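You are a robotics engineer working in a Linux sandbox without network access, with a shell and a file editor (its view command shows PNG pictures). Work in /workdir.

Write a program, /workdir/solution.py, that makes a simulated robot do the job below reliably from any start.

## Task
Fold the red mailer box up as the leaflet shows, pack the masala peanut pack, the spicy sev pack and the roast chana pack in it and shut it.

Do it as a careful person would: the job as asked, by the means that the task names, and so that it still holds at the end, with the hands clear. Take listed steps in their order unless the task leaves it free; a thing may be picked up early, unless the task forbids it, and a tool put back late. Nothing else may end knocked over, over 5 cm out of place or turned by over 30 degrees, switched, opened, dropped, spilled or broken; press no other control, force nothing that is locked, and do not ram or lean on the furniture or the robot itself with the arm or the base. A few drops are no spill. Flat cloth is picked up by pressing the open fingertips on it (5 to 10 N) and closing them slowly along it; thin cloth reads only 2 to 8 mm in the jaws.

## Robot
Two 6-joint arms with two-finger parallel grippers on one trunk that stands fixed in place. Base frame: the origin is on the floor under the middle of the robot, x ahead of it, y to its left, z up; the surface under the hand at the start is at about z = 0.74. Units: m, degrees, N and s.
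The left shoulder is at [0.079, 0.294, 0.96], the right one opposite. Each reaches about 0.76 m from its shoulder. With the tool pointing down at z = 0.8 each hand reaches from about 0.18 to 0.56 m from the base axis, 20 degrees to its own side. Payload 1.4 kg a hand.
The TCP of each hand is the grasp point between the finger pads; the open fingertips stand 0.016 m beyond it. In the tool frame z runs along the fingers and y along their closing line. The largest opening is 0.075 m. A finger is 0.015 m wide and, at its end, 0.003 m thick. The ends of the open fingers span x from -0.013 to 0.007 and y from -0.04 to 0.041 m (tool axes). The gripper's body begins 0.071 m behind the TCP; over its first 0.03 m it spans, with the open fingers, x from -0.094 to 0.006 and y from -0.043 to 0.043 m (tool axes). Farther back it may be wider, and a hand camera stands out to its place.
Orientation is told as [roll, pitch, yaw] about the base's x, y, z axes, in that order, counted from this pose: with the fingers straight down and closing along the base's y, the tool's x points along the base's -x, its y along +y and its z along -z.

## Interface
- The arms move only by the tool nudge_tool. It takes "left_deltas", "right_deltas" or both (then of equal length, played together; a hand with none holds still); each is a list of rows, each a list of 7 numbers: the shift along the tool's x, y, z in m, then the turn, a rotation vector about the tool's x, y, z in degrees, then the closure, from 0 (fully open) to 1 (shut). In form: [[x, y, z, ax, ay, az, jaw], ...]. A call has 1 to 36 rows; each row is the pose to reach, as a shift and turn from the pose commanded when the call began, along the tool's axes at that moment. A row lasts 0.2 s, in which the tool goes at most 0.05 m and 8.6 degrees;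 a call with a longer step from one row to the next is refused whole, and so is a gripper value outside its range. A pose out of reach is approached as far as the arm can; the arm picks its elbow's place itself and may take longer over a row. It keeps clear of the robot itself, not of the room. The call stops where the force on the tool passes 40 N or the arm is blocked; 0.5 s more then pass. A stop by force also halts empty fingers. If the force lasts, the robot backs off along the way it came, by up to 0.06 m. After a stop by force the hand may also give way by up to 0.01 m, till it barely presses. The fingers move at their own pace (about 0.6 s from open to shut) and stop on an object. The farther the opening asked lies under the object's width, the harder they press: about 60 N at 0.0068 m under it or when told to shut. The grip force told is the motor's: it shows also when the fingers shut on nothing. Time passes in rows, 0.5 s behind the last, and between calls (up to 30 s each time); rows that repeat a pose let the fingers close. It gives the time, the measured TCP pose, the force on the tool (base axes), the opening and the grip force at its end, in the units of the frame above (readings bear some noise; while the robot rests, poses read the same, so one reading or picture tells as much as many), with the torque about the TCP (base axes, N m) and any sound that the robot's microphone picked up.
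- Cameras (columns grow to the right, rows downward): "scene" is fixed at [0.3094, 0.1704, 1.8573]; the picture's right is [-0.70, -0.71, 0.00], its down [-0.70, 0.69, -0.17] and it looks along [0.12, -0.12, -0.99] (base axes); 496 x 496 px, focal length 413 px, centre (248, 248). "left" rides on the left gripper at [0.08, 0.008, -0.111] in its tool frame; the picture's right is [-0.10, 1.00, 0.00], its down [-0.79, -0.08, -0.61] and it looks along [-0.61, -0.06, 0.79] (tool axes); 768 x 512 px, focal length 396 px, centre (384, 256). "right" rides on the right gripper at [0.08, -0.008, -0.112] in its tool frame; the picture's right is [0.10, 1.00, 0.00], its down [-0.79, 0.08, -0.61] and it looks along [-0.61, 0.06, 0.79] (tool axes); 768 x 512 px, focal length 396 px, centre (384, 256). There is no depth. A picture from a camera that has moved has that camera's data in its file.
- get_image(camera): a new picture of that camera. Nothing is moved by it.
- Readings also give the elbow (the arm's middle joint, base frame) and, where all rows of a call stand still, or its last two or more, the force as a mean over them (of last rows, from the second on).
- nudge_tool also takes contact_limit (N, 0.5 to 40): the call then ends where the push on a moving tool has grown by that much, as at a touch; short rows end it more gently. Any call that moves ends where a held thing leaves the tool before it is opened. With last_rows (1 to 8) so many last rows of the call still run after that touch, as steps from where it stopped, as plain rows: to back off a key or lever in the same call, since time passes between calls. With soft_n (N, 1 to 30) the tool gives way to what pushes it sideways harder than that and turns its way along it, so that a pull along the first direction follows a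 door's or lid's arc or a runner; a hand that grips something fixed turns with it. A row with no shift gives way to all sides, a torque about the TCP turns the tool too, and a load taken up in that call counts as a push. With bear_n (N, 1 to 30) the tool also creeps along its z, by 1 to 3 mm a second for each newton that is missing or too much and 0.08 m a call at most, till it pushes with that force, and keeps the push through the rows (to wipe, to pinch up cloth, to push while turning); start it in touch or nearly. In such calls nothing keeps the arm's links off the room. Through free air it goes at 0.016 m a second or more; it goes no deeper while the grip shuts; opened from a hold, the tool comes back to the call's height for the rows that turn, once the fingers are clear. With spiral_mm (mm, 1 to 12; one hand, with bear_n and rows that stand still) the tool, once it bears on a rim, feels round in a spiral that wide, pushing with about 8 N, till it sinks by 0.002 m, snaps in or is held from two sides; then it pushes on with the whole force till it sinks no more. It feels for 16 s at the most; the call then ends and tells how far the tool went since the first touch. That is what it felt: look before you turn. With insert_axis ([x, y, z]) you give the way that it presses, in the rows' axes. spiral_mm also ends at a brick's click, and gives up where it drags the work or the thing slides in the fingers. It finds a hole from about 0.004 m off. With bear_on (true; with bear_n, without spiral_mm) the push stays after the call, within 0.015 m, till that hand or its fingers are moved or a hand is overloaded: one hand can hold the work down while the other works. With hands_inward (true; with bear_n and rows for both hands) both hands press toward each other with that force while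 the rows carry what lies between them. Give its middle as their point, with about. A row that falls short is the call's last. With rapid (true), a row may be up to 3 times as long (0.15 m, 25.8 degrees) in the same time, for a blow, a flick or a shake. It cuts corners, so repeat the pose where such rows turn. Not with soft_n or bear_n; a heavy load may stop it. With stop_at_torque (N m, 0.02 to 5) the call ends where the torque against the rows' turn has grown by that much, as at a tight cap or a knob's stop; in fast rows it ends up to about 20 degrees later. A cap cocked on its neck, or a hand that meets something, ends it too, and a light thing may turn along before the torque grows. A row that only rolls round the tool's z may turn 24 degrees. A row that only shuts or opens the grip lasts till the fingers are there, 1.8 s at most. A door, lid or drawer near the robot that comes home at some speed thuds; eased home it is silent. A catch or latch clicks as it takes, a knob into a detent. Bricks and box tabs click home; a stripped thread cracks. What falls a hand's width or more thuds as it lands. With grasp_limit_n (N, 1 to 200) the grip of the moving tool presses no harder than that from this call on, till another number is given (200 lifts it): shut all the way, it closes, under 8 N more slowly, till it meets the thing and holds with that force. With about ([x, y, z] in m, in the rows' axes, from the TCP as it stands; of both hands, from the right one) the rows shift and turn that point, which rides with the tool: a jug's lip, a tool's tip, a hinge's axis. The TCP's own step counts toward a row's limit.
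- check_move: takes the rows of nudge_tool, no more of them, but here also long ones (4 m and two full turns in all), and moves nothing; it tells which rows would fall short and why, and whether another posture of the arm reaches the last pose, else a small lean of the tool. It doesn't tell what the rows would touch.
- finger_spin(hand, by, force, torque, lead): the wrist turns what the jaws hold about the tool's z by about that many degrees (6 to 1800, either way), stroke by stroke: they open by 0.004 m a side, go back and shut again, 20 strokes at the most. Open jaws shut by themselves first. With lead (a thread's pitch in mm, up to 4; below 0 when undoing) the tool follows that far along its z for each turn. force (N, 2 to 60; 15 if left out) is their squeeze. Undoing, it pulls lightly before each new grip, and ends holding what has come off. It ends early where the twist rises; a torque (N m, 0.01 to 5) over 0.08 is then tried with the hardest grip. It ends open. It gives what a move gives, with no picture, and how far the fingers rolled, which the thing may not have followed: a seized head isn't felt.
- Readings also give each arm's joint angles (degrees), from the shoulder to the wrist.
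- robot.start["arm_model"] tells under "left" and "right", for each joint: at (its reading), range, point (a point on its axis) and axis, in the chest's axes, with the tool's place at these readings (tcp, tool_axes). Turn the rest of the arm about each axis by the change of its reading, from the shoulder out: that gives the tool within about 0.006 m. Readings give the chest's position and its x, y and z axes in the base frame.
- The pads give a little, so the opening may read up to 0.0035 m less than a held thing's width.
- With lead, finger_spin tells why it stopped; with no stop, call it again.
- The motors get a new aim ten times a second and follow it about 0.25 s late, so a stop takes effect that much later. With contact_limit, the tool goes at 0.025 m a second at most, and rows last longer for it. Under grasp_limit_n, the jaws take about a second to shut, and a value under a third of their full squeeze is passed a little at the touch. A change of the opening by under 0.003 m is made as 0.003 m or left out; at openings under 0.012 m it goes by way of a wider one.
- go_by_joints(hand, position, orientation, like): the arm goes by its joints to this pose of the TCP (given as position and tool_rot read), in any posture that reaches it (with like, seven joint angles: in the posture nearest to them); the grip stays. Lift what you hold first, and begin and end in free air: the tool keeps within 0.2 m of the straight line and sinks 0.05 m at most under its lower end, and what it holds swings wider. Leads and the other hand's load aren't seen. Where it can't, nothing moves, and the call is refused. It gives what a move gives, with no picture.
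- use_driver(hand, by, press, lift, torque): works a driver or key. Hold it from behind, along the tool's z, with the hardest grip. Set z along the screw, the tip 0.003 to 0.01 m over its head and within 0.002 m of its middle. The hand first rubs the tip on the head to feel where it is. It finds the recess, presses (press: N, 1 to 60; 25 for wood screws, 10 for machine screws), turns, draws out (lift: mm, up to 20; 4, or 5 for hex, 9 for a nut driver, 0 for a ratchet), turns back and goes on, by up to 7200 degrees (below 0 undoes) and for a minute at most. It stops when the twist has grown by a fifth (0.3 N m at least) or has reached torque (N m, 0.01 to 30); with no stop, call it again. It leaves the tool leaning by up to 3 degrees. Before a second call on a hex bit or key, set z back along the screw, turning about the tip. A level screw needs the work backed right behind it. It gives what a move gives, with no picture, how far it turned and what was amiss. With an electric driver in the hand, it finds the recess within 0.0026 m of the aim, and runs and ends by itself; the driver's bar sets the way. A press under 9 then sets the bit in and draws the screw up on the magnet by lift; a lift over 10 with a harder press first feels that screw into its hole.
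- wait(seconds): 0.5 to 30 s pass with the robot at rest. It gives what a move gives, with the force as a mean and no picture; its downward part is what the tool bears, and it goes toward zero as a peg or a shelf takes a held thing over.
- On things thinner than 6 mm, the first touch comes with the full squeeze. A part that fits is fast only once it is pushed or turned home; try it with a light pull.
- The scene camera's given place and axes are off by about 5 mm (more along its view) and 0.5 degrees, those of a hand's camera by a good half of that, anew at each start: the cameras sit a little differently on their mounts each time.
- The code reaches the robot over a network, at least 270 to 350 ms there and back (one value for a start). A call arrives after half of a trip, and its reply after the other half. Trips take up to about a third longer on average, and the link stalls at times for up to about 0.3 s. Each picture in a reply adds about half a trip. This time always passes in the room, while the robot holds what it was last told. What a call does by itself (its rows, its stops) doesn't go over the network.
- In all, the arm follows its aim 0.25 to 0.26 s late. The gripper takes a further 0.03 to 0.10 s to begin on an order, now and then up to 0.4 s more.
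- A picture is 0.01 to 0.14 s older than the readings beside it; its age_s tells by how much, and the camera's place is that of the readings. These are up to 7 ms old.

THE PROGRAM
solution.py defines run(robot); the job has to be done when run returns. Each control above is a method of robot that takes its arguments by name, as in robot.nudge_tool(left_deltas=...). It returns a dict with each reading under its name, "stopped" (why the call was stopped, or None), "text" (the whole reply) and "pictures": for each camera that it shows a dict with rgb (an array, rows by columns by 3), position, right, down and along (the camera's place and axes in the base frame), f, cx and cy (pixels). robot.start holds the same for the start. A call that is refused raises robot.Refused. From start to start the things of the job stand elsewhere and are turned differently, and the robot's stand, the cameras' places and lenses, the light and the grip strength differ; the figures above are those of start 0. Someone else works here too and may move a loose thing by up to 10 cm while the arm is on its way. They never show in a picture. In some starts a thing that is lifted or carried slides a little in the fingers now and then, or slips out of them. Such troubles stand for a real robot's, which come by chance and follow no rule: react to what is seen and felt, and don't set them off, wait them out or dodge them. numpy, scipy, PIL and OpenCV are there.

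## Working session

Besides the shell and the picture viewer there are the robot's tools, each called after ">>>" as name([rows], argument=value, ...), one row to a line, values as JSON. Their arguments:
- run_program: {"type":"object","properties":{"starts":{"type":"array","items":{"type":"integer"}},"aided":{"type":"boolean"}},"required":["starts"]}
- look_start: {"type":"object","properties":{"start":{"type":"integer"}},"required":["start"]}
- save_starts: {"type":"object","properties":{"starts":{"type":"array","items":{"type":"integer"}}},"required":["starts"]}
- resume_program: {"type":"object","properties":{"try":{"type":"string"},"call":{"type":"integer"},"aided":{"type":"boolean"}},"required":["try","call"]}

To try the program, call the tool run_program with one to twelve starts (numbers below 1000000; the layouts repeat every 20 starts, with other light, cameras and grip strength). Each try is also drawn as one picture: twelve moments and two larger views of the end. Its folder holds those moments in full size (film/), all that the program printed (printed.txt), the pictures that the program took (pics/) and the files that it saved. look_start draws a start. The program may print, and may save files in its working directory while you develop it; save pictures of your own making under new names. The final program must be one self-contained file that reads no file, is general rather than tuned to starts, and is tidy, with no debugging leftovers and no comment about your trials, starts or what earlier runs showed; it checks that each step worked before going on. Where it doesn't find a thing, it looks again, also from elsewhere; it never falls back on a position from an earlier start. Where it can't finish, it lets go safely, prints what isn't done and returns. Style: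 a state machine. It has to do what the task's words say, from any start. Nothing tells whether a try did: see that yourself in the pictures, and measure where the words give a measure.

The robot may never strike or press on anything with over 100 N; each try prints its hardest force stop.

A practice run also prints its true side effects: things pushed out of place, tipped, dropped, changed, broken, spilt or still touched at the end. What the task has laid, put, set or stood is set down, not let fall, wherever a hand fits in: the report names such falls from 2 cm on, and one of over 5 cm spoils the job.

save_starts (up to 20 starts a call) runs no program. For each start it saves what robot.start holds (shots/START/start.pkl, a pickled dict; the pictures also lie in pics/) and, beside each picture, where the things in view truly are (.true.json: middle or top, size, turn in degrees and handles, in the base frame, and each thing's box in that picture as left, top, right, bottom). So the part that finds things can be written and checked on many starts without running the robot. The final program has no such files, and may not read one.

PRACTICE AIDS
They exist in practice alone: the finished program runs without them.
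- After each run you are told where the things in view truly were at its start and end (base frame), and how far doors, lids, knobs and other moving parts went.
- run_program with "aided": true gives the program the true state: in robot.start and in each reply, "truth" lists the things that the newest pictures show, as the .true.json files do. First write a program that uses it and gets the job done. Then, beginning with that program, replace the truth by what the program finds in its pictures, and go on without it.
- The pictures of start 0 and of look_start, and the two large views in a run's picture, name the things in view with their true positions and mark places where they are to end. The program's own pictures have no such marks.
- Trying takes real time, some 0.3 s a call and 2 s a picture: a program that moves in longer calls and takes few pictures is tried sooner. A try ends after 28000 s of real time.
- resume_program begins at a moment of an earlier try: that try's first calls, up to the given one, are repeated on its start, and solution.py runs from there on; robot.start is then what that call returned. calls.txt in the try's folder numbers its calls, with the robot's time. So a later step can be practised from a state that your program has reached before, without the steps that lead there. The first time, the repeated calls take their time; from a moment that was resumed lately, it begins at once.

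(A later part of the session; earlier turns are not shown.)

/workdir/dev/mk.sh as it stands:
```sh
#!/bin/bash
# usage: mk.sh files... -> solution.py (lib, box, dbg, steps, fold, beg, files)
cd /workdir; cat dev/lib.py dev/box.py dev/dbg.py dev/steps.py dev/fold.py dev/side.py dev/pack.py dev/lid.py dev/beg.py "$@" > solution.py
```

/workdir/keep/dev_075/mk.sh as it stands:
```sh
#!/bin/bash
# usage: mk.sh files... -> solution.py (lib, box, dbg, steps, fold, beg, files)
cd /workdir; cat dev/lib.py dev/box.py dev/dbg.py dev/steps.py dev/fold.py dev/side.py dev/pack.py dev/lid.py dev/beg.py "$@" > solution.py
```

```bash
        arms.move('right', aim(45, 50), aim(24, 70), aim(24, 95))
        return push

    def fold_front(self):
        arms, box = self.arms, self.box
        if self.is_folded(front=25):
            push = 5.5
            self.press(24, True, left=box.aim((20, 10, CARD), scoop('left', 36, 15)))
            self.eyes.expect({'front': 86, 'left front ear': -25, 'right front ear': -25})
            arms.swing(right=[self.round_wall('right', 25, 130)])
        else:
            push = self.scoop_front() - 1
        arms.move('right', self.round_wall('right', 24, 95, lean=48), self.round_wall('right', 22, 58, lean=50))
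        self.overfold('right', 25, push, (10, 13, 16, 19, 22, 25), 154, 52)
        self.lift('left', by=90)

    def fold_back(self):
        """Fold the back wall, while the right hand holds the base down and leans out of the lid's way."""
        arms, box, eyes, angle = self.arms, self.box, self.eyes, self.box.angles['back']

        def leaning(lean, force):
            return upright.but(R=box.R @ scoop('right', lean, 15), push=-force * EZ)

        arms.swing(left=[self.round_wall('left', min(angle, 40), 275, gap=OPEN)])
        self.hover('right', box.aim((-100, 20, 150), scoop('right', 20, 15), gap=0),
                   box.aim((-18, 0, 95), scoop('right', 4, 15)))
        self.press(24, right=box.aim((-18, 0, CARD), scoop('right', 0, 15)))
        upright = arms.aim['right']
        eyes.expect({'front': 66, 'left front ear': -15, 'right front ear': -15}, 10)
        arms.move('right', leaning(32, 24))
        eyes.look('scene', 'left')
        eyes.expect({'back': 85, 'lid': -35, 'left back ear': -38, 'right back ear': -38})
        eyes.expect({'front': 70, 'left front ear': -16, 'right front ear': -16}, 10)
        if angle < 50:
            arms.move('left', *[self.round_wall('left', angle - 8, radius, 0, 55, OPEN) for radius in (245, 172)])
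            self.raise_lid(angle, 110, (172, 184))
            arms.move('left', *[self.round_wall('left', *at, gap=OPEN) for at in ((85, 190), (55, 200), (42, 245))])
        arms.move('left', *[self.round_wall('left', *at, lean=57) for at in ((38, 245), (30, 130), (42, 58))])
        self.overfold('left', 50, 6.5, (14, 19, 23, 26, 29, 32, 34), 163, 59)
        arms.move('right', leaning(32, 15), leaning(40, 15), pace=15, rest=2)
        arms.move('right', leaning(0, 12), bend=5)
        self.lift('right', by=100)
        arms.swing(left=[box.aim((260, 20, 130), scoop('left', 45))])

    # ---- ears and side walls

    def hold_front(self, angle):
        """Pinch the front wall with the right hand, set it to an angle and lean on it."""
        def aim(height, **more):
            wall = rot(EY, angle - 90)
            return self.box.aim(vec(-HALF_X, -55, CARD / 2) + wall @ (height * EZ), wall @ tool(90, 56), **more)

        self.hover('right', aim(120, gap=52))
        self.arms.move('right', aim(80), aim(32), pace=20)
        self.pinch('right', 30)
        self.lean('right', 15)
        self.eyes.expect({'front': angle}, min(4, self.eyes.doubt['front'] + 1))

    def fold_ear(self, hand, wall):
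        """Fold an ear so far in that it springs back to lie along the side."""
        s, end, name = SIDE[hand], 1 if wall == 'back' else -1, f'{hand} {wall} ear'

        def aim(angle, push=0, radius=40, up=0):
            along, normal = vec(-end * sind(angle), s * cosd(angle), 0), vec(-end * cosd(angle), -s * sind(angle), 0)
            if wall == 'back':
                R = tool(-s * np.interp(angle, (-45, 20, 155), (82, 80, 72)), np.interp(angle, (20, 155), (34, 44)),
                         s * np.interp(angle, (10, 120), (-75, 0)))
            else:
                R = tool(-s * np.interp(angle, (-45, 60, 155), (74, 92, 105)), 42)
            return self.box.aim(vec(end * HALF_X, s * 89.8, 22 + up) + radius * along - 4 * normal, R,
                                push * normal, gap=0)

        for _ in range(3):
            if self.box.angles[name] > 70:
                return
            first = min(self.box.angles[name], 0) - (40 if wall == 'back' else 28)
            start, outward = aim(first, 0, 50), self.box.R @ (s * EY)
            self.eyes.expect({name: 85}, 10)
            self.arms.swing(**{hand: [start.shifted(55 * outward + 40 * EZ, gap=0)]})
            self.arms.move(hand, start.shifted(40 * outward + 8 * EZ), start, pace=25)
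            self.arms.move(hand, *[aim(angle, 2.2) for angle in np.linspace(first + 25, 156, 13)], pace=18)
            self.arms.move(hand, aim(130), aim(100), aim(75, 0, 45), aim(60, 0, 95, 25), pace=22)
            self.arms.swing(**{hand: [self.box.aim((0, s * 210, 75), tool(-s * 85, 60), gap=OPEN)]})
            self.eyes.look('scene', hand)
        require(self.box.angles[name] > 70, f'the {name} does not stay in')

    def straighten_walls(self):
        """Nudge the back wall and tilt the held front wall upright, or the side won't close over their ears."""
        arms, box = self.arms, self.box

        def aim(x, y, z=36, push=0):
            return box.aim((x, y, z), tool(-82, 34, -75), -push * EX, gap=0)

        arms.swing(left=[aim(40, 190, 70), aim(90, 150, 45)])
        arms.move('left', aim(85, 76), aim(60, 76, push=3), pace=20, rest=1)
        arms.move('left', aim(80, 76), aim(85, 150, 45), aim(40, 190, 70), pace=20)
        arms.move('right', arms.aim['right'].turned(box.world((-HALF_X, 0, CARD / 2)), rot(box.R @ EY, 5)))

    def roll_side(self, hand):
        """Raise the side, while the other hand holds the box, and roll it over the ears."""
        arms, box, s, holder = self.arms, self.box, SIDE[hand], OTHER[hand]

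        def leaning(lean):
            return rot(EX, -s * lean) @ tool(0, 65)

        def under(outer, top, inner, push, lean, gap):
            R, t = box.panel(f'{hand} inner', {f'{hand} outer': outer, f'{hand} top': top, f'{hand} inner': inner})
            return box.aim(R @ vec(0, s * 210, -5) + t, leaning(lean), push * R[:, 2],
                           at=(0, -s * gap / 2, 16), gap=gap)

        def astride(y, z, gap, angle, push):
            return box.aim((8, s * y, z), leaning(0), push * vec(0, -s * cosd(angle), -sind(angle)),
                           at=(0, -s * gap / 2, 16), gap=gap)

        held = arms.aim[holder]
        level = held.but(push=(0, 0, 0))
        arms.swing(**{hand: [box.aim((20, s * 275, 70), leaning(52), gap=0)]})
        arms.move(holder, level, level.turned(box.world((0, -s * HALF_Y, 0)), rot(box.R @ EX, s * 13)), pace=15)
        arms.move(hand, box.aim((0, s * 255, 38), leaning(52)), box.aim((0, s * 205, 32), leaning(52)), pace=20)
        arms.move(holder, level, held, pace=15)
        arms.move(hand, *[under(a, 8, 8, 1.6, np.interp(a, (30, 90), (52, 15)), np.interp(a, (55, 90), (0, OPEN)))
                          for a in np.linspace(25, 90, 6)], pace=20)
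        arms.move(hand, *[under(90, top, 13, 2.5, lean, OPEN) for top, lean in ((25, 8), (45, 3), (65, 0))], pace=15)
        arms.move(hand, astride(43, 68, 75, 90, 2.5), astride(44, 52, 72, 110, 2.5), pace=8)
        arms.move(hand, *[astride(*row) for row in (
            (46, 46, 56, 117, 2.5), (51, 36, 47, 130, 2.5), (55, 28, 42, 141, 2.5), (60, 19, 37, 151, 2),
            (66, 11, 31, 159, 2))], pace=4, rest=1)
        arms.move(hand, astride(76, 10, 18, 170, 2), astride(85, 10, 9.6, 180, 0).but(gap=0), pace=4, rest=2)
        arms.move(hand, self.at_side(hand, 12))
        thickness = arms.width(hand)
        arms.jaws(hand, thickness + 14)
        require(6 < thickness < 11, f'the {hand} side does not close')

    def seat_tabs(self, hand):
        """Pinch the side lightly, which brings its tabs over their slots, and draw it down till they click."""
        for height, force in ((30, 9), (22, 9), (30, 14)):
            if not self.is_locked(hand):
                self.arms.move(hand, self.at_side(hand, height, gap=22), pace=20)
                self.pinch(hand, force)
                self.lean(hand, 10, 8)
                self.lean(hand, 19, 5)
                self.lean(hand, 0, 15)
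                self.arms.jaws(hand, 22)
        self.arms.move(hand, self.at_side(hand, 30, gap=30), self.at_side(hand, 110))

    def close_side(self, hand):
        """Fold the ears in, roll the side over them and seat it."""
        if hand == 'left':
            self.hold_front(82)
        else:
            self.carry_by_side(SIDE_POSE['right'])
            self.lean('left', 15)
        self.fold_ear(hand, 'back')
        self.fold_ear(hand, 'front')
        if hand == 'left':
            self.straighten_walls()
        self.eyes.expect({f'{hand} outer': 90, f'{hand} top': 82, f'{hand} inner': 98,
                          f'{hand} front ear': 90, f'{hand} back ear': 90}, 0.5)
        self.eyes.expect({'front': 88, 'back': 88}, 1.5)
        self.roll_side(hand)
        self.seat_tabs(hand)
        self.let_go(OTHER[hand])

    def touch_top(self, hand, aim):
        """Set the fingertips on top of the hand's side; aim gives their aim for a place and height."""
        self.hover(hand, aim(12, 150).shifted(self.box.R @ vec(-30, 0, 0)), aim(0, 105))
        for across in (0, -5, 5, -10):
            self.arms.move(hand, aim(across, 82), aim(across, 60).but(push=-EZ, pace=4), pace=20, rest=1)
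            if self.box.local(self.arms.where(hand))[2] > 64:
                return
            self.arms.move(hand, aim(across, 82), pace=20)
        raise Trouble(f'the top of the {hand} side is not to be felt')

    def press_side(self, hand):
        """Press on top of the side, so that its tabs go all the way home."""
        if not self.is_locked(hand):
            self.straddle(hand, 30)
            self.seat_tabs(hand)
        self.touch_top(hand, lambda across, z: self.box.aim((8, SIDE[hand] * (87 + across), z), tool(0, 72), gap=5))
        for force in (10, 20, 28):
            self.lean(hand, force)
        self.lift(hand)
        if self.is_locked(hand):
            self.pressed.add(hand)

    # ---- the flaps of the lid

    def on_lid(self, panel, angles, point, R, push=(0, 0, 0), **more):
        """An aim in a panel's flat coordinates, with the tool turned as if the panel stood upright."""
        frame, shift = self.box.panel(panel, angles)
        return self.box.aim(frame @ vec(*point) + shift, frame @ rot(EY, 90) @ R, frame @ vec(*push), **more)

    def wring(self, hand, aim, first, most, rest):
        """Pinch a flap, turn it over its crease and let it come back to where it rests."""
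        arms = self.arms
        arms.swing(**{hand: [aim(first, 70).but(gap=52)]})
        arms.move(hand, aim(first), pace=30)
        self.pinch(hand, 30)
        arms.move(hand, *map(aim, np.r_[np.linspace(first, most, 15)[1:], np.linspace(most, rest, 7)[1:]]))
        arms.jaws(hand, 22)
        arms.move(hand, aim(rest, 52), pace=30)

    def fold_wing(self, hand):
        """Fold a wing so far onto the lid that it springs back to square."""
        arms, s, name, R = self.arms, SIDE[hand], f'{hand} wing', tool(-SIDE[hand] * 88, 13)

        def held(angle, out=0):
            return self.on_lid(name, {name: angle}, (184, s * (110 + out), CARD / 2), tool(-s * 90, 18))

        def astride(angle, gap, push=0, radius=39):
            along, normal = vec(0, s * cosd(angle), sind(angle)), vec(0, -s * sind(angle), cosd(angle))
            return self.on_lid('lid', {}, vec(184, s * 81.6, CARD / 2) + radius * along - CARD / 2 * normal, R,
                               push * normal, at=(0, -np.sign(R[0, 1]) * gap / 2, 16), gap=gap)

        self.eyes.expect({name: 88}, 12)
        self.eyes.expect({'lid': self.box.angles['lid']}, 8)
        if self.box.angles[name] < 30:
            self.wring(hand, held, self.box.angles[name], 95, 50)
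            arms.move(hand, astride(20, 50, 0, 85), pace=25)
        else:
            arms.swing(**{hand: [astride(20, 50, 0, 85)]})
        arms.move(hand, astride(25, 50, 0, 55), pace=25)
        arms.move(hand, *[astride(*row) for row in (
            (45, 60, 0), (60, 62, 0.5), (75, 62, 1), (90, 58, 2), (105, 52, 2.5), (120, 44, 2), (135, 36, 1.5),
            (150, 26, 1), (168, 12, 0))], pace=12, rest=2)
        deeper = self.on_lid('lid', {}, (184, s * 40, CARD), R, gap=10)
        arms.move(hand, astride(150, 30), deeper.but(gap=30), deeper, pace=12, rest=2)
        arms.move(hand, astride(150, 35), astride(120, 60), astride(90, 70), astride(70, 70, 0, 50),
                  astride(35, 70, 0, 88), pace=22)

    def fold_right_wing(self):
        self.carry_by_side(FLAP_POSE['right'])
        self.lean('left', 12)
        self.fold_wing('right')
        self.park('right')
        self.carry('left', FLAP_POSE['left'])
        self.let_go('left')

    def fold_left_wing(self):
        self.hold_front(90)
        self.fold_wing('left')
        self.let_go('right')

    def fold_tuck(self):
        """Fold the tuck flap only half, so that it will spring against the front wall and hold the lid."""
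        lid = self.box.angles['lid']

        def held(angle, out=0):
            return self.on_lid('tuck', {'tuck': angle, 'lid': np.interp(angle, (0, 70), (lid, -28))},
                               (254 + out * sind(25), 54 + out * cosd(25), CARD / 2), tool(-90, 25))

        self.hold_front(90)
        self.eyes.expect({'tuck': 52})
        self.eyes.expect({'lid': lid}, 8)
        self.wring('left', held, self.box.angles['tuck'], 105, 54)
        self.let_go('right')

    # ---- packing

    def find_pack(self, name):
        """Find a pack, and look at it closely from a side that shows all of it."""
        for camera in ('scene', 'right', 'left'):
            view = self.eyes.take(camera)
            places = pack_spot(name, view, view.eye(self.eyes.errors))[0]
            if len(places) > 300:
                break
        require(len(places) > 300, f'the {name} is not to be seen')
        for azimuth, slope in ((80, 80), (45, 85), (100, 60), (10, 85)):
            aim = gaze(places.mean(0), azimuth, slope, 0, 300)
            if leeway('right', aim) > 2:
                self.arms.swing(right=[aim])
                view = self.eyes.take('right')
                pose = pack_pose(name, view, view.eye(self.eyes.errors))
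                if pose:
                    return pose
        raise Trouble(f'the {name} is not in plain view')

    def pick(self, name):
        arms, (place, yaw) = self.arms, self.find_pack(name)
        grip = Aim(place + 5 * EZ, pack_grip(place, yaw))
        arms.swing(right=[grip.shifted(85 * EZ, gap=64)])
        view = self.eyes.take('right')
        again = pack_pose(name, view, view.eye(self.eyes.errors))
        if again:
            require(np.linalg.norm(again[0] - place) < 15, f'the {name} has been moved')
            grip = grip.but(point=again[0] + 5 * EZ)
        arms.move('right', grip.shifted(27 * EZ), grip.but(pace=7), pace=25, rest=1)
        arms.jaws('right', 0, 16)
        require(abs(arms.width('right') - 41) < 5, f'the {name} is not between the fingers')
        arms.move('right', grip.shifted(15 * EZ, pace=8), grip.shifted(110 * EZ), holding=True)

    def in_box(self, y, z, **more):
        """The aim that leads the right hand into the box, past its lid."""
        return self.box.aim((np.interp(z, (20, 80, 125), (3, -4, -30)), y, z), tool(0, 65), **more)

    def stow(self, name):
        arms, y = self.arms, PLACES_IN_BOX[name]
        self.hover('right', self.in_box(y, 125))
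        require(arms.width('right') > 30, f'the {name} has slipped from the fingers')
        arms.move('right', self.in_box(y, 80), self.in_box(y, 30), self.in_box(y, CARD + 4, push=-1.5 * EZ, pace=7),
                  pace=25, rest=1, holding=True)
        arms.jaws('right', arms.width('right') + 7)
        arms.move('right', self.in_box(y, 35, pace=10), self.in_box(y, 80), self.in_box(y, 125))

    def make_room(self):
        """Spread the two packs in the box apart with the backs of the fingers."""
        arms = self.arms
        self.hover('right', self.in_box(0, 125, gap=0))
        arms.move('right', self.in_box(0, 80), self.in_box(0, 30), self.in_box(0, CARD + 4, pace=7), pace=25, rest=1)
        arms.move('right', *[self.in_box(0, CARD + 4, gap=gap) for gap in (12, 20, 28, 36, 44, 52, 52, 44)])
        arms.move('right', self.in_box(0, 35, pace=10), self.in_box(0, 80), self.in_box(0, 125))

    def is_in_box(self, name):
        self.arms.swing(right=[gaze(self.box.origin, 50, 78, 0, 290)])
        view = self.eyes.take('right')
        places = pack_spot(name, view, view.eye(self.eyes.errors))[0]
        return len(places) > 300 and np.all(np.abs(self.box.local(places.mean(0))[:2]) < (45, 80))

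    def pack(self, name):
        if not (self.repeats and self.is_in_box(name)):
            if not PLACES_IN_BOX[name]:
                self.make_room()
            self.park('right')
            self.pick(name)
            self.stow(name)
            require(self.is_in_box(name), f'the {name} is not in the box')
        self.packed.add(name)

    # ---- shutting

    def shut(self):
        """Bring the lid down in the fork of the open fingers, which bends the tuck flap in behind the front wall."""
        arms, box = self.arms, self.box

        def fork(lid):
            return rot(EY, np.interp(lid, (0, 45), (8, -10))) @ tool(-90, np.interp(lid, (0, 50), (45, 60)))

        def on_tuck(lid, tuck, push=0, off=0):
            R, t = box.panel('tuck', {'lid': lid, 'tuck': tuck})
            return box.aim(R @ vec(270.7, 10, -1 - off) + t, fork(lid), push * R[:, 2], at=(0, -30, 16), gap=60)

        def on_top(lid, push, gap=OPEN):
            R, t = box.panel('lid', {'lid': lid})
            return box.aim(R @ vec(185.7, 10, -1) + t, fork(lid), push * R[:, 2], at=(0, gap / 2, 16), gap=gap)

        self.touch_top('right', lambda across, z: box.aim((15, -87.5 - across, z), rot(EX, 35) @ tool(0, 75), gap=0))
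        self.lean('right', 10)
        self.lean('right', 20)
        require(box.local(arms.where('right'))[2] > 58, 'the finger has slid off the right side')
        lid, tuck = box.angles['lid'], box.angles['tuck']
        first = on_tuck(lid, tuck, off=22)
        self.eyes.expect({'lid': 91, 'tuck': 88}, 12)
        arms.swing(left=[first.shifted(box.R @ vec(0, 110, 45), gap=60), first.shifted(35 * EZ)])
        arms.move('left', first, pace=20)
        arms.move('left', on_tuck(lid, tuck, 0.5), *[on_tuck(*row) for row in (
            (0, tuck + 4, 1), (15, 60, 1.5), (28, 70, 2.2)) if row[0] > lid], pace=12)
        arms.move('left', *[on_tuck(*row) for row in (
            (36, 82, 3), (42, 95, 3.6), (47, 106, 4), (52, 113, 4))], pace=10)
        arms.move('left', on_tuck(58, 113, 4), on_tuck(66, 108, 4), pace=8)
        arms.move('left', on_top(72, 3.5, 68), on_top(80, 4), on_top(88, 6), pace=8)
        arms.move('left', on_top(90, 12), pace=8, rest=2)
        arms.move('left', on_top(88, 0), on_top(70, 0), on_top(70, 0).shifted(60 * EZ, pace=30), pace=8)
        self.lift('right')
        arms.swing(**{hand: [gaze(box.origin + 45 * EZ, -SIDE[hand] * 75, 45, 0, 340)] for hand in HANDS})
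        self.eyes.look('scene', *HANDS)


# ------------------------------------------------------------------------------- state machine

# A state has the pose that the box is brought to first, what is then done, and the test that it is done.
State = namedtuple('State', 'name pose act is_done')


def side_states(side):
    return (State(f'close the {side} side', SIDE_POSE[side] if side == 'left' else None,
                  lambda job: job.close_side(side), lambda job: job.is_closed(side)),
            State(f'lock the {side} side', SIDE_POSE[side],
                  lambda job: job.press_side(side), lambda job: side in job.pressed))


def pack_state(name):
    return State(f'pack the {name}', FLAP_POSE['left'], lambda job: job.pack(name), lambda job: name in job.packed)


STATES = (
    State('find the blank', None, Job.survey, lambda job: job.found),
    State('prop the lid up', WALL_POSE, Job.prop_lid, lambda job: job.is_folded(back=9)),
    State('fold the front wall', WALL_POSE, Job.fold_front,
          lambda job: job.is_folded(front=79) or job.is_folded(back=50)),
    State('fold the back wall', WALL_POSE, Job.fold_back,
          lambda job: job.is_folded(back=82 if job.box.pose[2] > 45 else 50)),
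    *side_states('left'),
    *side_states('right'),
    State('fold the right wing', None, Job.fold_right_wing, lambda job: job.is_folded(right_wing=78)),
    State('fold the left wing', FLAP_POSE['left'], Job.fold_left_wing, lambda job: job.is_folded(left_wing=78)),
    State('fold the tuck flap', FLAP_POSE['left'], Job.fold_tuck, lambda job: job.is_folded(tuck=30)),
    *map(pack_state, TINTS),
    State('shut the lid', FLAP_POSE['left'], Job.shut, Job.is_shut))
BACK_OFF = State('back off', None, Job.back_off, None)
TRIES = 4


def run(robot):
    """Always take up the first state that is not done; after trouble, back off and look first."""
    job, tries, state = Job(robot), Counter(), STATES[0]
    while state and tries[state.name] < TRIES:
        job.repeats = tries[state.name]
        tries[state.name] += 1
        try:
            job.bring_box(state.pose)
            state.act(job)
            if state is not BACK_OFF:
                job.inspect()
        except Trouble as trouble:
            print(f'Trouble while trying to {state.name}: {trouble}')
            state = BACK_OFF
        else:
            tries[BACK_OFF.name] = 0
            state = next((state for state in STATES if not state.is_done(job)), None)
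    left = [state.name for state in STATES if not state.is_done(job)]
    print('Not done: ' + ', '.join(left) if left else 'The box is folded, packed and shut.')
E
sed -i 's/self.found, self.packed, self.repeats = False, set(), 0/self.found, self.pressed, self.packed, self.repeats = False, set(), set(), 0/' src/d_job.py; cat t/dry.py
```

```text
"""mock run of the final-form source: joint margins and clearances. usage: dry.py starts [first state] [last state]"""
exec(open('/workdir/t/h.py').read()); sys.path.insert(0,'/workdir/dev'); sys.dont_write_bytecode=True
import geo as G, inspect
OLD={n:n for n in('front','back','lid','tuck')}
for s in HANDS:
    for a,b in(('front ear','fear'),('back ear','bear'),('outer','outer'),('top','top'),('inner','inner'),('wing','wing')): OLD[f'{s} {a}']=b+s[0].upper()
ALL=os.environ.get('ALL'); FAST=os.environ.get('FAST'); DRAW=os.environ.get('DRAW','').split(','); ims=[]
def caller():
    return '/'.join(f'{f.function}:{f.lineno}' for f in inspect.stack(0)[2:] if f.filename.endswith('d_job.py') and f.function not in('run','<lambda>'))
def put(self,h,p,R):
    self.reading[h+'_position']=p/1000; self.reading[h+'_tool_rot']=Rotation.from_matrix(R@DOWN).as_euler('xyz',degrees=True); self.reading[h+'_joint angles']=np.insert(inverse(h,p,R),2,0)
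def play(self,paths,pace=40,bend=8,rest=0,**o):
    box=JOB.box; tag=caller(); free=inspect.stack(0)[1].function=='swing'; worst={}; mm=(99,); gap=(999,); ch=999; lean=0
    cmd={h:self.rows(h,a,pace,bend) for h,a in paths.items()}; sent=dict(self.sent); self.sent={h:read_pose(self.reading,h) for h in HANDS}
    real={h:self.rows(h,[a.but(push=(0,0,0),gap=a.gap) for a in aims],20,10) for h,aims in paths.items()}; self.sent=sent
    for h,aims in paths.items():
        self.aim[h]=aims[-1]
        for a in aims:
            q=inverse(h,a.tcp,a.R); m=min((q-JOINT_LOW).min(),(JOINT_HIGH-q).min(),q[2]-20)
            if m<mm[0]: mm=(round(m),h[0],q.round())
    CALLS[0]+=1; CALLS[1]+=max(map(len,cmd.values()))
    for i in range(max(map(len,cmd.values()))):
        for h in cmd: *self.sent[h],self.gap[h]=cmd[h][min(i,len(cmd[h])-1)]
        if not FAST or 'shove' in tag: gap=min(gap,G.armgap(*[G.armpts(h,*self.sent[h],1-self.gap[h]/75) for h in HANDS]))
    for i in range(max(map(len,real.values())))[::-1][::2 if FAST else 1][::-1]:
        for h in real:
            p,R,g=real[h][min(i,len(real[h])-1)]; put(self,h,p,R); pts=G.armpts(h,p,R,1-g/75); ch=min(ch,G.chest(pts))
            for part,P in pts.items():
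                for n,c,Q,half in THINGS:
                    d=np.linalg.norm(np.maximum(np.abs((P-c)@Q)-half,0),axis=1).min()
                    if d<15 and 'pick' not in tag and d<worst.get((h[0],part,n),(99,))[0]: worst[(h[0],part,n)]=(d,part)
            for d,part,panel in [] if FAST else G.clear(pts,box.origin,box.pose[2],{OLD[k]:v for k,v in box.angles.items()},15 if free else 6):
                if not(free or ALL or panel=='table') or not free and (part[0]=='f' and int(part[1:])<=16 or part=='tip'): continue
                k=(h[0],'f' if part[0]=='f' else part,panel)
                if d<worst.get(k,(99,))[0]: worst[k]=(d,part)
    for h in HANDS: self.reading[h+'_grip_width']=max(self.gap[h],HOLD[h])/1000
    out=' '.join(f'{k[0]}.{v[1]}-{k[2]}:{v[0]:.0f}' for k,v in sorted(worst.items(),key=lambda x:x[1][0])[:4])
    if mm[0]<5: out+=f' MARGIN{mm}'
    if gap[0]<28: out+=f' GAP{gap}'
    if ch<15: out+=f' CHEST{ch}'
    if out and (tag,out) not in SEEN: print(ST,tag,out); SEEN.add((tag,out))
    if any(d and tag.startswith(d) for d in DRAW):
        for az,el in ((box.pose[2]+270,15),(box.pose[2]+180,15),(180,89)): ims.append(G.preview(box.origin,box.pose[2],{OLD[k]:v for k,v in box.angles.items()},[G.armpts(h,*read_pose(self.reading,h),1-self.gap[h]/75) for h in HANDS],az,el,label=tag))
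    return 0
def jaws(self,h,gap,force=200):
    self.gap[h]=gap; HOLD[h]=41 if force==16 else 0; self.reading[h+'_grip_width']=max(gap,HOLD[h])/1000; CALLS[0]+=1; return 1
def look(self,*c,**k): self.views=[0]; CALLS[2]+=len(c); return 0
def find_blank(self): t=T['red mailer box']; self.box.place(t['centre'][0]*1000,t['centre'][1]*1000,(t['yaw']+180)%180-90)
def take(self,cam):
    v=View(cam,self.robot.start['pictures'][cam],self.arms.reading); return v
def pack_pose(n,v,e): t=T[n]; return vec(*t['centre'])*1000-(0,0,9),t['yaw']
def pack_spot(n,v,e): return np.tile(JOB.box.origin if 'is_packed' in caller() else vec(*T[n]['centre'])*1000,(400,1)),0
_shove=Job.shove
def shove(self,poses):
    P=np.vstack([np.linspace(a,b,12) for a,b in zip([self.box.pose]+poses,poses)]); w={}
    for p in P:
        W=Box(*p).origin+RIM@rot(EZ,p[2]).T; w['x']=max(w.get('x',0),W[:,0].max())
        for n,c,Q,half in THINGS[:1]: w[n]=min(w.get(n,99),np.linalg.norm(np.maximum(np.abs((W-c)@Q)-half,0)[:,:2],axis=1).min())
    if w['x']>722 or w['tray']<15: print(ST,'shove',P[0],P[-1],np.round(list(w.values())))
    _shove(self,poses)
Arms.play,Arms.jaws,Arms.settle,Eyes.look,Eyes.find_blank,Eyes.find_fingers,Eyes.take,Job.shove=play,jaws,lambda s,h:0,look,find_blank,lambda s,v:0,take,shove
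_where=Arms.where
Arms.where=lambda s,h:_where(s,h)+(10*EZ if 'touch_top' in caller() else 0)
SEEN=set(); first,last=(int(a) for a in (sys.argv[2:]+['0','99'][len(sys.argv)-2:]))
for ST in eval('['+sys.argv[1]+']'):
    T=truth_of(ST); r=still(ST)[0]; JOB=Job(r); JOB.arms.clicks=4; HOLD=dict.fromkeys(HANDS,0); CALLS=[0,0,0]; s=T['spicy sev pack']; ps=[vec(*T[n]['centre'])*1000 for n in TINTS]
    THINGS=[('tray',vec(*ps[1][:2],747),rot(EZ,heading(ps[2]-ps[0])+90),vec(68,128,7))]+[('pack',vec(*T[n]['centre'])*1000,rot(EZ,T[n]['yaw']),vec(39,21,9)) for n in TINTS]
    for k,(name,step) in enumerate(STATES.items()):
        if k>last: break
        if k<first:
            if k==first-1: exec(os.environ.get('SET',''))
            continue
        try: step(JOB)
        except Trouble as t: print(ST,name,'TROUBLE',t)
print('calls, rows, pictures',CALLS)
if ims: sheet(ims,3,1)
```

```bash
cd /workdir; wc -l src/*.py t/*.py; cat t/hook.py; cat t/mk.sh
```

```text
   308 src/a_arms.py
    80 src/b_box.py
   446 src/c_see.py
   780 src/d_job.py
     7 t/ang.py
    21 t/bench.py
    76 t/dry.py
     9 t/ed.py
    30 t/g1.py
     7 t/g2.py
    29 t/h.py
    98 t/hook.py
    22 t/lk.py
    25 t/p0.py
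    15 t/p1.py
     8 t/s1.py
    27 t/sum.py
    11 t/wing.py
    16 t/zoom.py
  2015 total


# ================================================================= development hooks (not in the final file)
import inspect as _inspect, pickle as _pickle, time as _time, traceback as _tb
np.set_printoptions(precision=1,suppress=True,linewidth=250)
_LOG=open('log.txt','w'); CTX={'n':0,'truth':{},'lags':[],'looks':[]}
def log(*a): print(*a,file=_LOG); _LOG.flush()
TN={'front wall':'front','back wall':'back','lid':'lid','tuck flap':'tuck'}
for _s in HANDS:
    for _a,_b in(('front ear','front ear'),('back ear','back ear'),('outer wall','outer'),('wall top','top'),('inner wall','inner'),('lid wing','wing')): TN[f'{_s} {_a}']=f'{_s} {_b}'
SHORT={n:(n.split()[0][0].upper()+''.join(w[0] for w in n.split()[1:]) if ' ' in n else n) for n in CREASES}
def _tag():
    f=_inspect.currentframe().f_back.f_back; out=[]
    while f:
        if f.f_code.co_qualname.startswith('Job.') and '<' not in f.f_code.co_qualname: out.append(f'{f.f_code.co_name}:{f.f_lineno-JOB0}')
        f=f.f_back
    return '/'.join(out[:2])
class Counted:
    def __init__(s,robot): s._r=robot
    def __getattr__(s,k):
        v=getattr(s._r,k)
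        if k in('start','Refused'): return v
        def call(**a):
            CTX['n']+=1; r=v(**a)
            if k=='get_image':
                CTX['truth'].update({t['name']:t for t in r.get('truth') or []})
            else:
                CTX['truth']={}
                ex={k:v for k,v in r.items() if not any(k==h+'_'+x for h in HANDS for x in ('position','tool_rot','wrist_force','wrist_torque','grip_width','grip_force','joint angles','elbow')) and k not in('text','time','truth','pictures','chest position','chest axes') and 'allow a turn' not in k and 'mean force' not in k and k!='stops so far' and v}
                if ex: log('  !',CTX['n'],_tag(),str(ex)[:260])
            return r
        return call
def true_box():
    T=CTX['truth']; ang={TN[n[15:]]:t['now'] for n,t in T.items() if 'now' in t}; b=T.get('red mailer box'); box=CTX['job'].box
    return ang,(vec(b['centre'][0]*1000,b['centre'][1]*1000,box.pose[2]+(b['yaw']+90-box.pose[2]+90)%180-90,b['tilt']) if b else None)
def peek(cam='scene',tag=''):
    if not CFG.get('aided',1): return
    CTX['job'].eyes.robot.get_image(camera=cam); ang,b=true_box()
    log('  SEE',f"#{CTX['n']}",tag,b,' '.join(f'{SHORT[k]}{v:.0f}' for k,v in ang.items() if abs(v)>.6))
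_play,_look,_take,_fit,_jaws=Arms.play,Eyes.look,Eyes.take,Eyes.fit,Arms.jaws
def play(self,paths,**o):
    tag=_tag(); before={h:read_joints(self.reading,h) for h in HANDS}; sent=dict(self.sent); rows={h:self.rows(h,a,o.get('pace',40),o.get('bend',8)) for h,a in paths.items()}
    try: return _play(self,paths,**o)
    finally:
        box=CTX['job'].box; free=_inspect.currentframe().f_back.f_code.co_name=='swing'
        for h in paths:
            w=self.where(h); e=box.R.T@(w-self.aim[h].point); q,qc=read_joints(self.reading,h),inverse(h,*self.sent[h])
            CTX['lags'].append(dict(hand=h,tag=tag,free=free,q=q,before=before[h],path=np.array([inverse(h,*sent[h])]+[inverse(h,p,R) for p,R,_ in rows[h]]),push=self.aim[h].push,F=self.reading[h+'_wrist_force'],qi=inverse(h,*read_pose(self.reading,h))))
            log(f"{'s' if free else 'm'} #{CTX['n']} {tag} {h[0]} at{box.local(w).round().astype(int)} e{e.round().astype(int)} w{self.width(h):.0f}")
        for k,cam in CFG.get('peek',{}).items():
            if not free and tag.startswith(k): peek(cam if cam!='hand' else list(paths)[0],tag)
def jaws(self,hand,*a):
    r=_jaws(self,hand,*a); log(f"j #{CTX['n']} {_tag()} {hand[0]} {a} w{self.width(hand):.1f}"); return r
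def take(self,camera):
    v=_take(self,camera); v.n=CTX['n']; return v
def fit(self,views,prior,spread):
    r=_fit(self,views,prior,spread); CTX['match']=CTX.get('match','')+f' {r[0]:.2f}'
    CTX['looks'].append(dict(views=[(v.n,v.camera,{k:x for k,x in v.reading.items() if k not in('pictures','arm_model','truth','text')}) for v in views],prior=prior,spread=spread,cov=self.covariance,state=r[1],match=r[0],truth=true_box(),tag=_tag())); return r
def look(self,*c,**k):
    CTX['match']=''; unsure=[n for n,d in self.doubt.items() if d>3.01]
    try: return _look(self,*c,**k)
    finally:
        ang,b=true_box(); A=self.box.angles
        s=' '.join(f'{SHORT[n]}{A[n]:.0f}'+(f'({ang[n]:.0f})' if n in ang and abs(ang[n]-A[n])>2 else '')+(f'~{self.doubt[n]:.0f}' if self.doubt[n]>3.5 else '') for n in CREASES if n in unsure or n in ang and abs(ang[n]-A[n])>5)
        log(f"L #{CTX['n']} {_tag()} {''.join(x[0] for x in c)}{CTX['match']} {self.box.pose.round().astype(int)}",'' if b is None else f'd{self.box.pose-b[:3]}'+(f' tilt{b[3]}' if b[3] else ''),s)
Arms.play,Eyes.look,Eyes.take,Eyes.fit,Arms.jaws=play,look,take,fit,jaws
def _dump(job):
    plain=lambda o:{k:v for k,v in vars(o).items() if k not in('robot','arms','box','eyes','views')}
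    a=plain(job.arms); a['aim']={h:vars(x) for h,x in a['aim'].items()}; a['reading']={k:v for k,v in a['reading'].items() if k not in('pictures','arm_model')}
    return dict(n=CTX['n'],arms=a,box=plain(job.box),eyes=plain(job.eyes),job=plain(job))
_init,_run=Job.__init__,run
def init(self,robot):
    _init(self,robot); CTX['job']=self
    if CFG.get('resume'):
        d=_pickle.load(open('/workdir/runs/%s/state%d.pkl'%CFG['resume'][:2],'rb')); CTX['n']=d['n']
        for o,k in((self.arms,'arms'),(self.box,'box'),(self.eyes,'eyes'),(self,'job')): vars(o).update(d[k])
        self.arms.aim={h:Aim(**x) for h,x in self.arms.aim.items()}; self.failures=0; exec(CFG.get('set',''))
Job.__init__=init
def _wrap(k,name,step):
    def go(job):
        log(f"== {k} {name} #{CTX['n']} t{job.arms.reading['time']:.0f} real{_time.time()-T0:.0f}")
        if k not in CTX.setdefault('dumped',set()): _pickle.dump(_dump(job),open(f'state{k}.pkl','wb')); CTX['dumped'].add(k)
        if k>CFG.get('last',99): raise StopIteration
        try: step(job)
        except Trouble as t: log('  TROUBLE',t); raise
    return go
T0=_time.time()
for _k,(_n,_f) in enumerate(list(STATES.items())):
    STATES[_n]=_wrap(_k,_n,_f)
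    if CFG.get('resume') and _k<CFG['resume'][-1]: del STATES[_n]
TRIES=CFG.get('tries',TRIES)
def run(robot):
    try: _run(Counted(robot)); log('END')
    except StopIteration: log('STOP')
    except Exception: log(_tb.format_exc()); raise
    finally:
        j=CTX['job']; log(f"t{j.arms.reading['time']:.0f} real{_time.time()-T0:.0f} calls{CTX['n']} off",j.arms.offset['left'],j.arms.offset['right'])
        _pickle.dump({k:CTX[k] for k in('lags','looks')},open('data.pkl','wb'))
#!/bin/bash
# mk.sh "dict(last=3, resume=('076_start0',4), peek={'flick':'hand'})" [extra.py] -> solution.py with hooks;  mk.sh final -> without
cd /workdir; cat src/*.py > solution.py
if [ "$1" != final ]; then
  printf "\n\nCFG=%s\nJOB0=%d\n" "${1:-{\}}" $(cat src/[abc]*.py | wc -l) >> solution.py
  [ -n "$2" ] && cat "$2" >> solution.py
  cat t/hook.py >> solution.py
fi
python -c "compile(open('solution.py').read(),'s','exec')"
```

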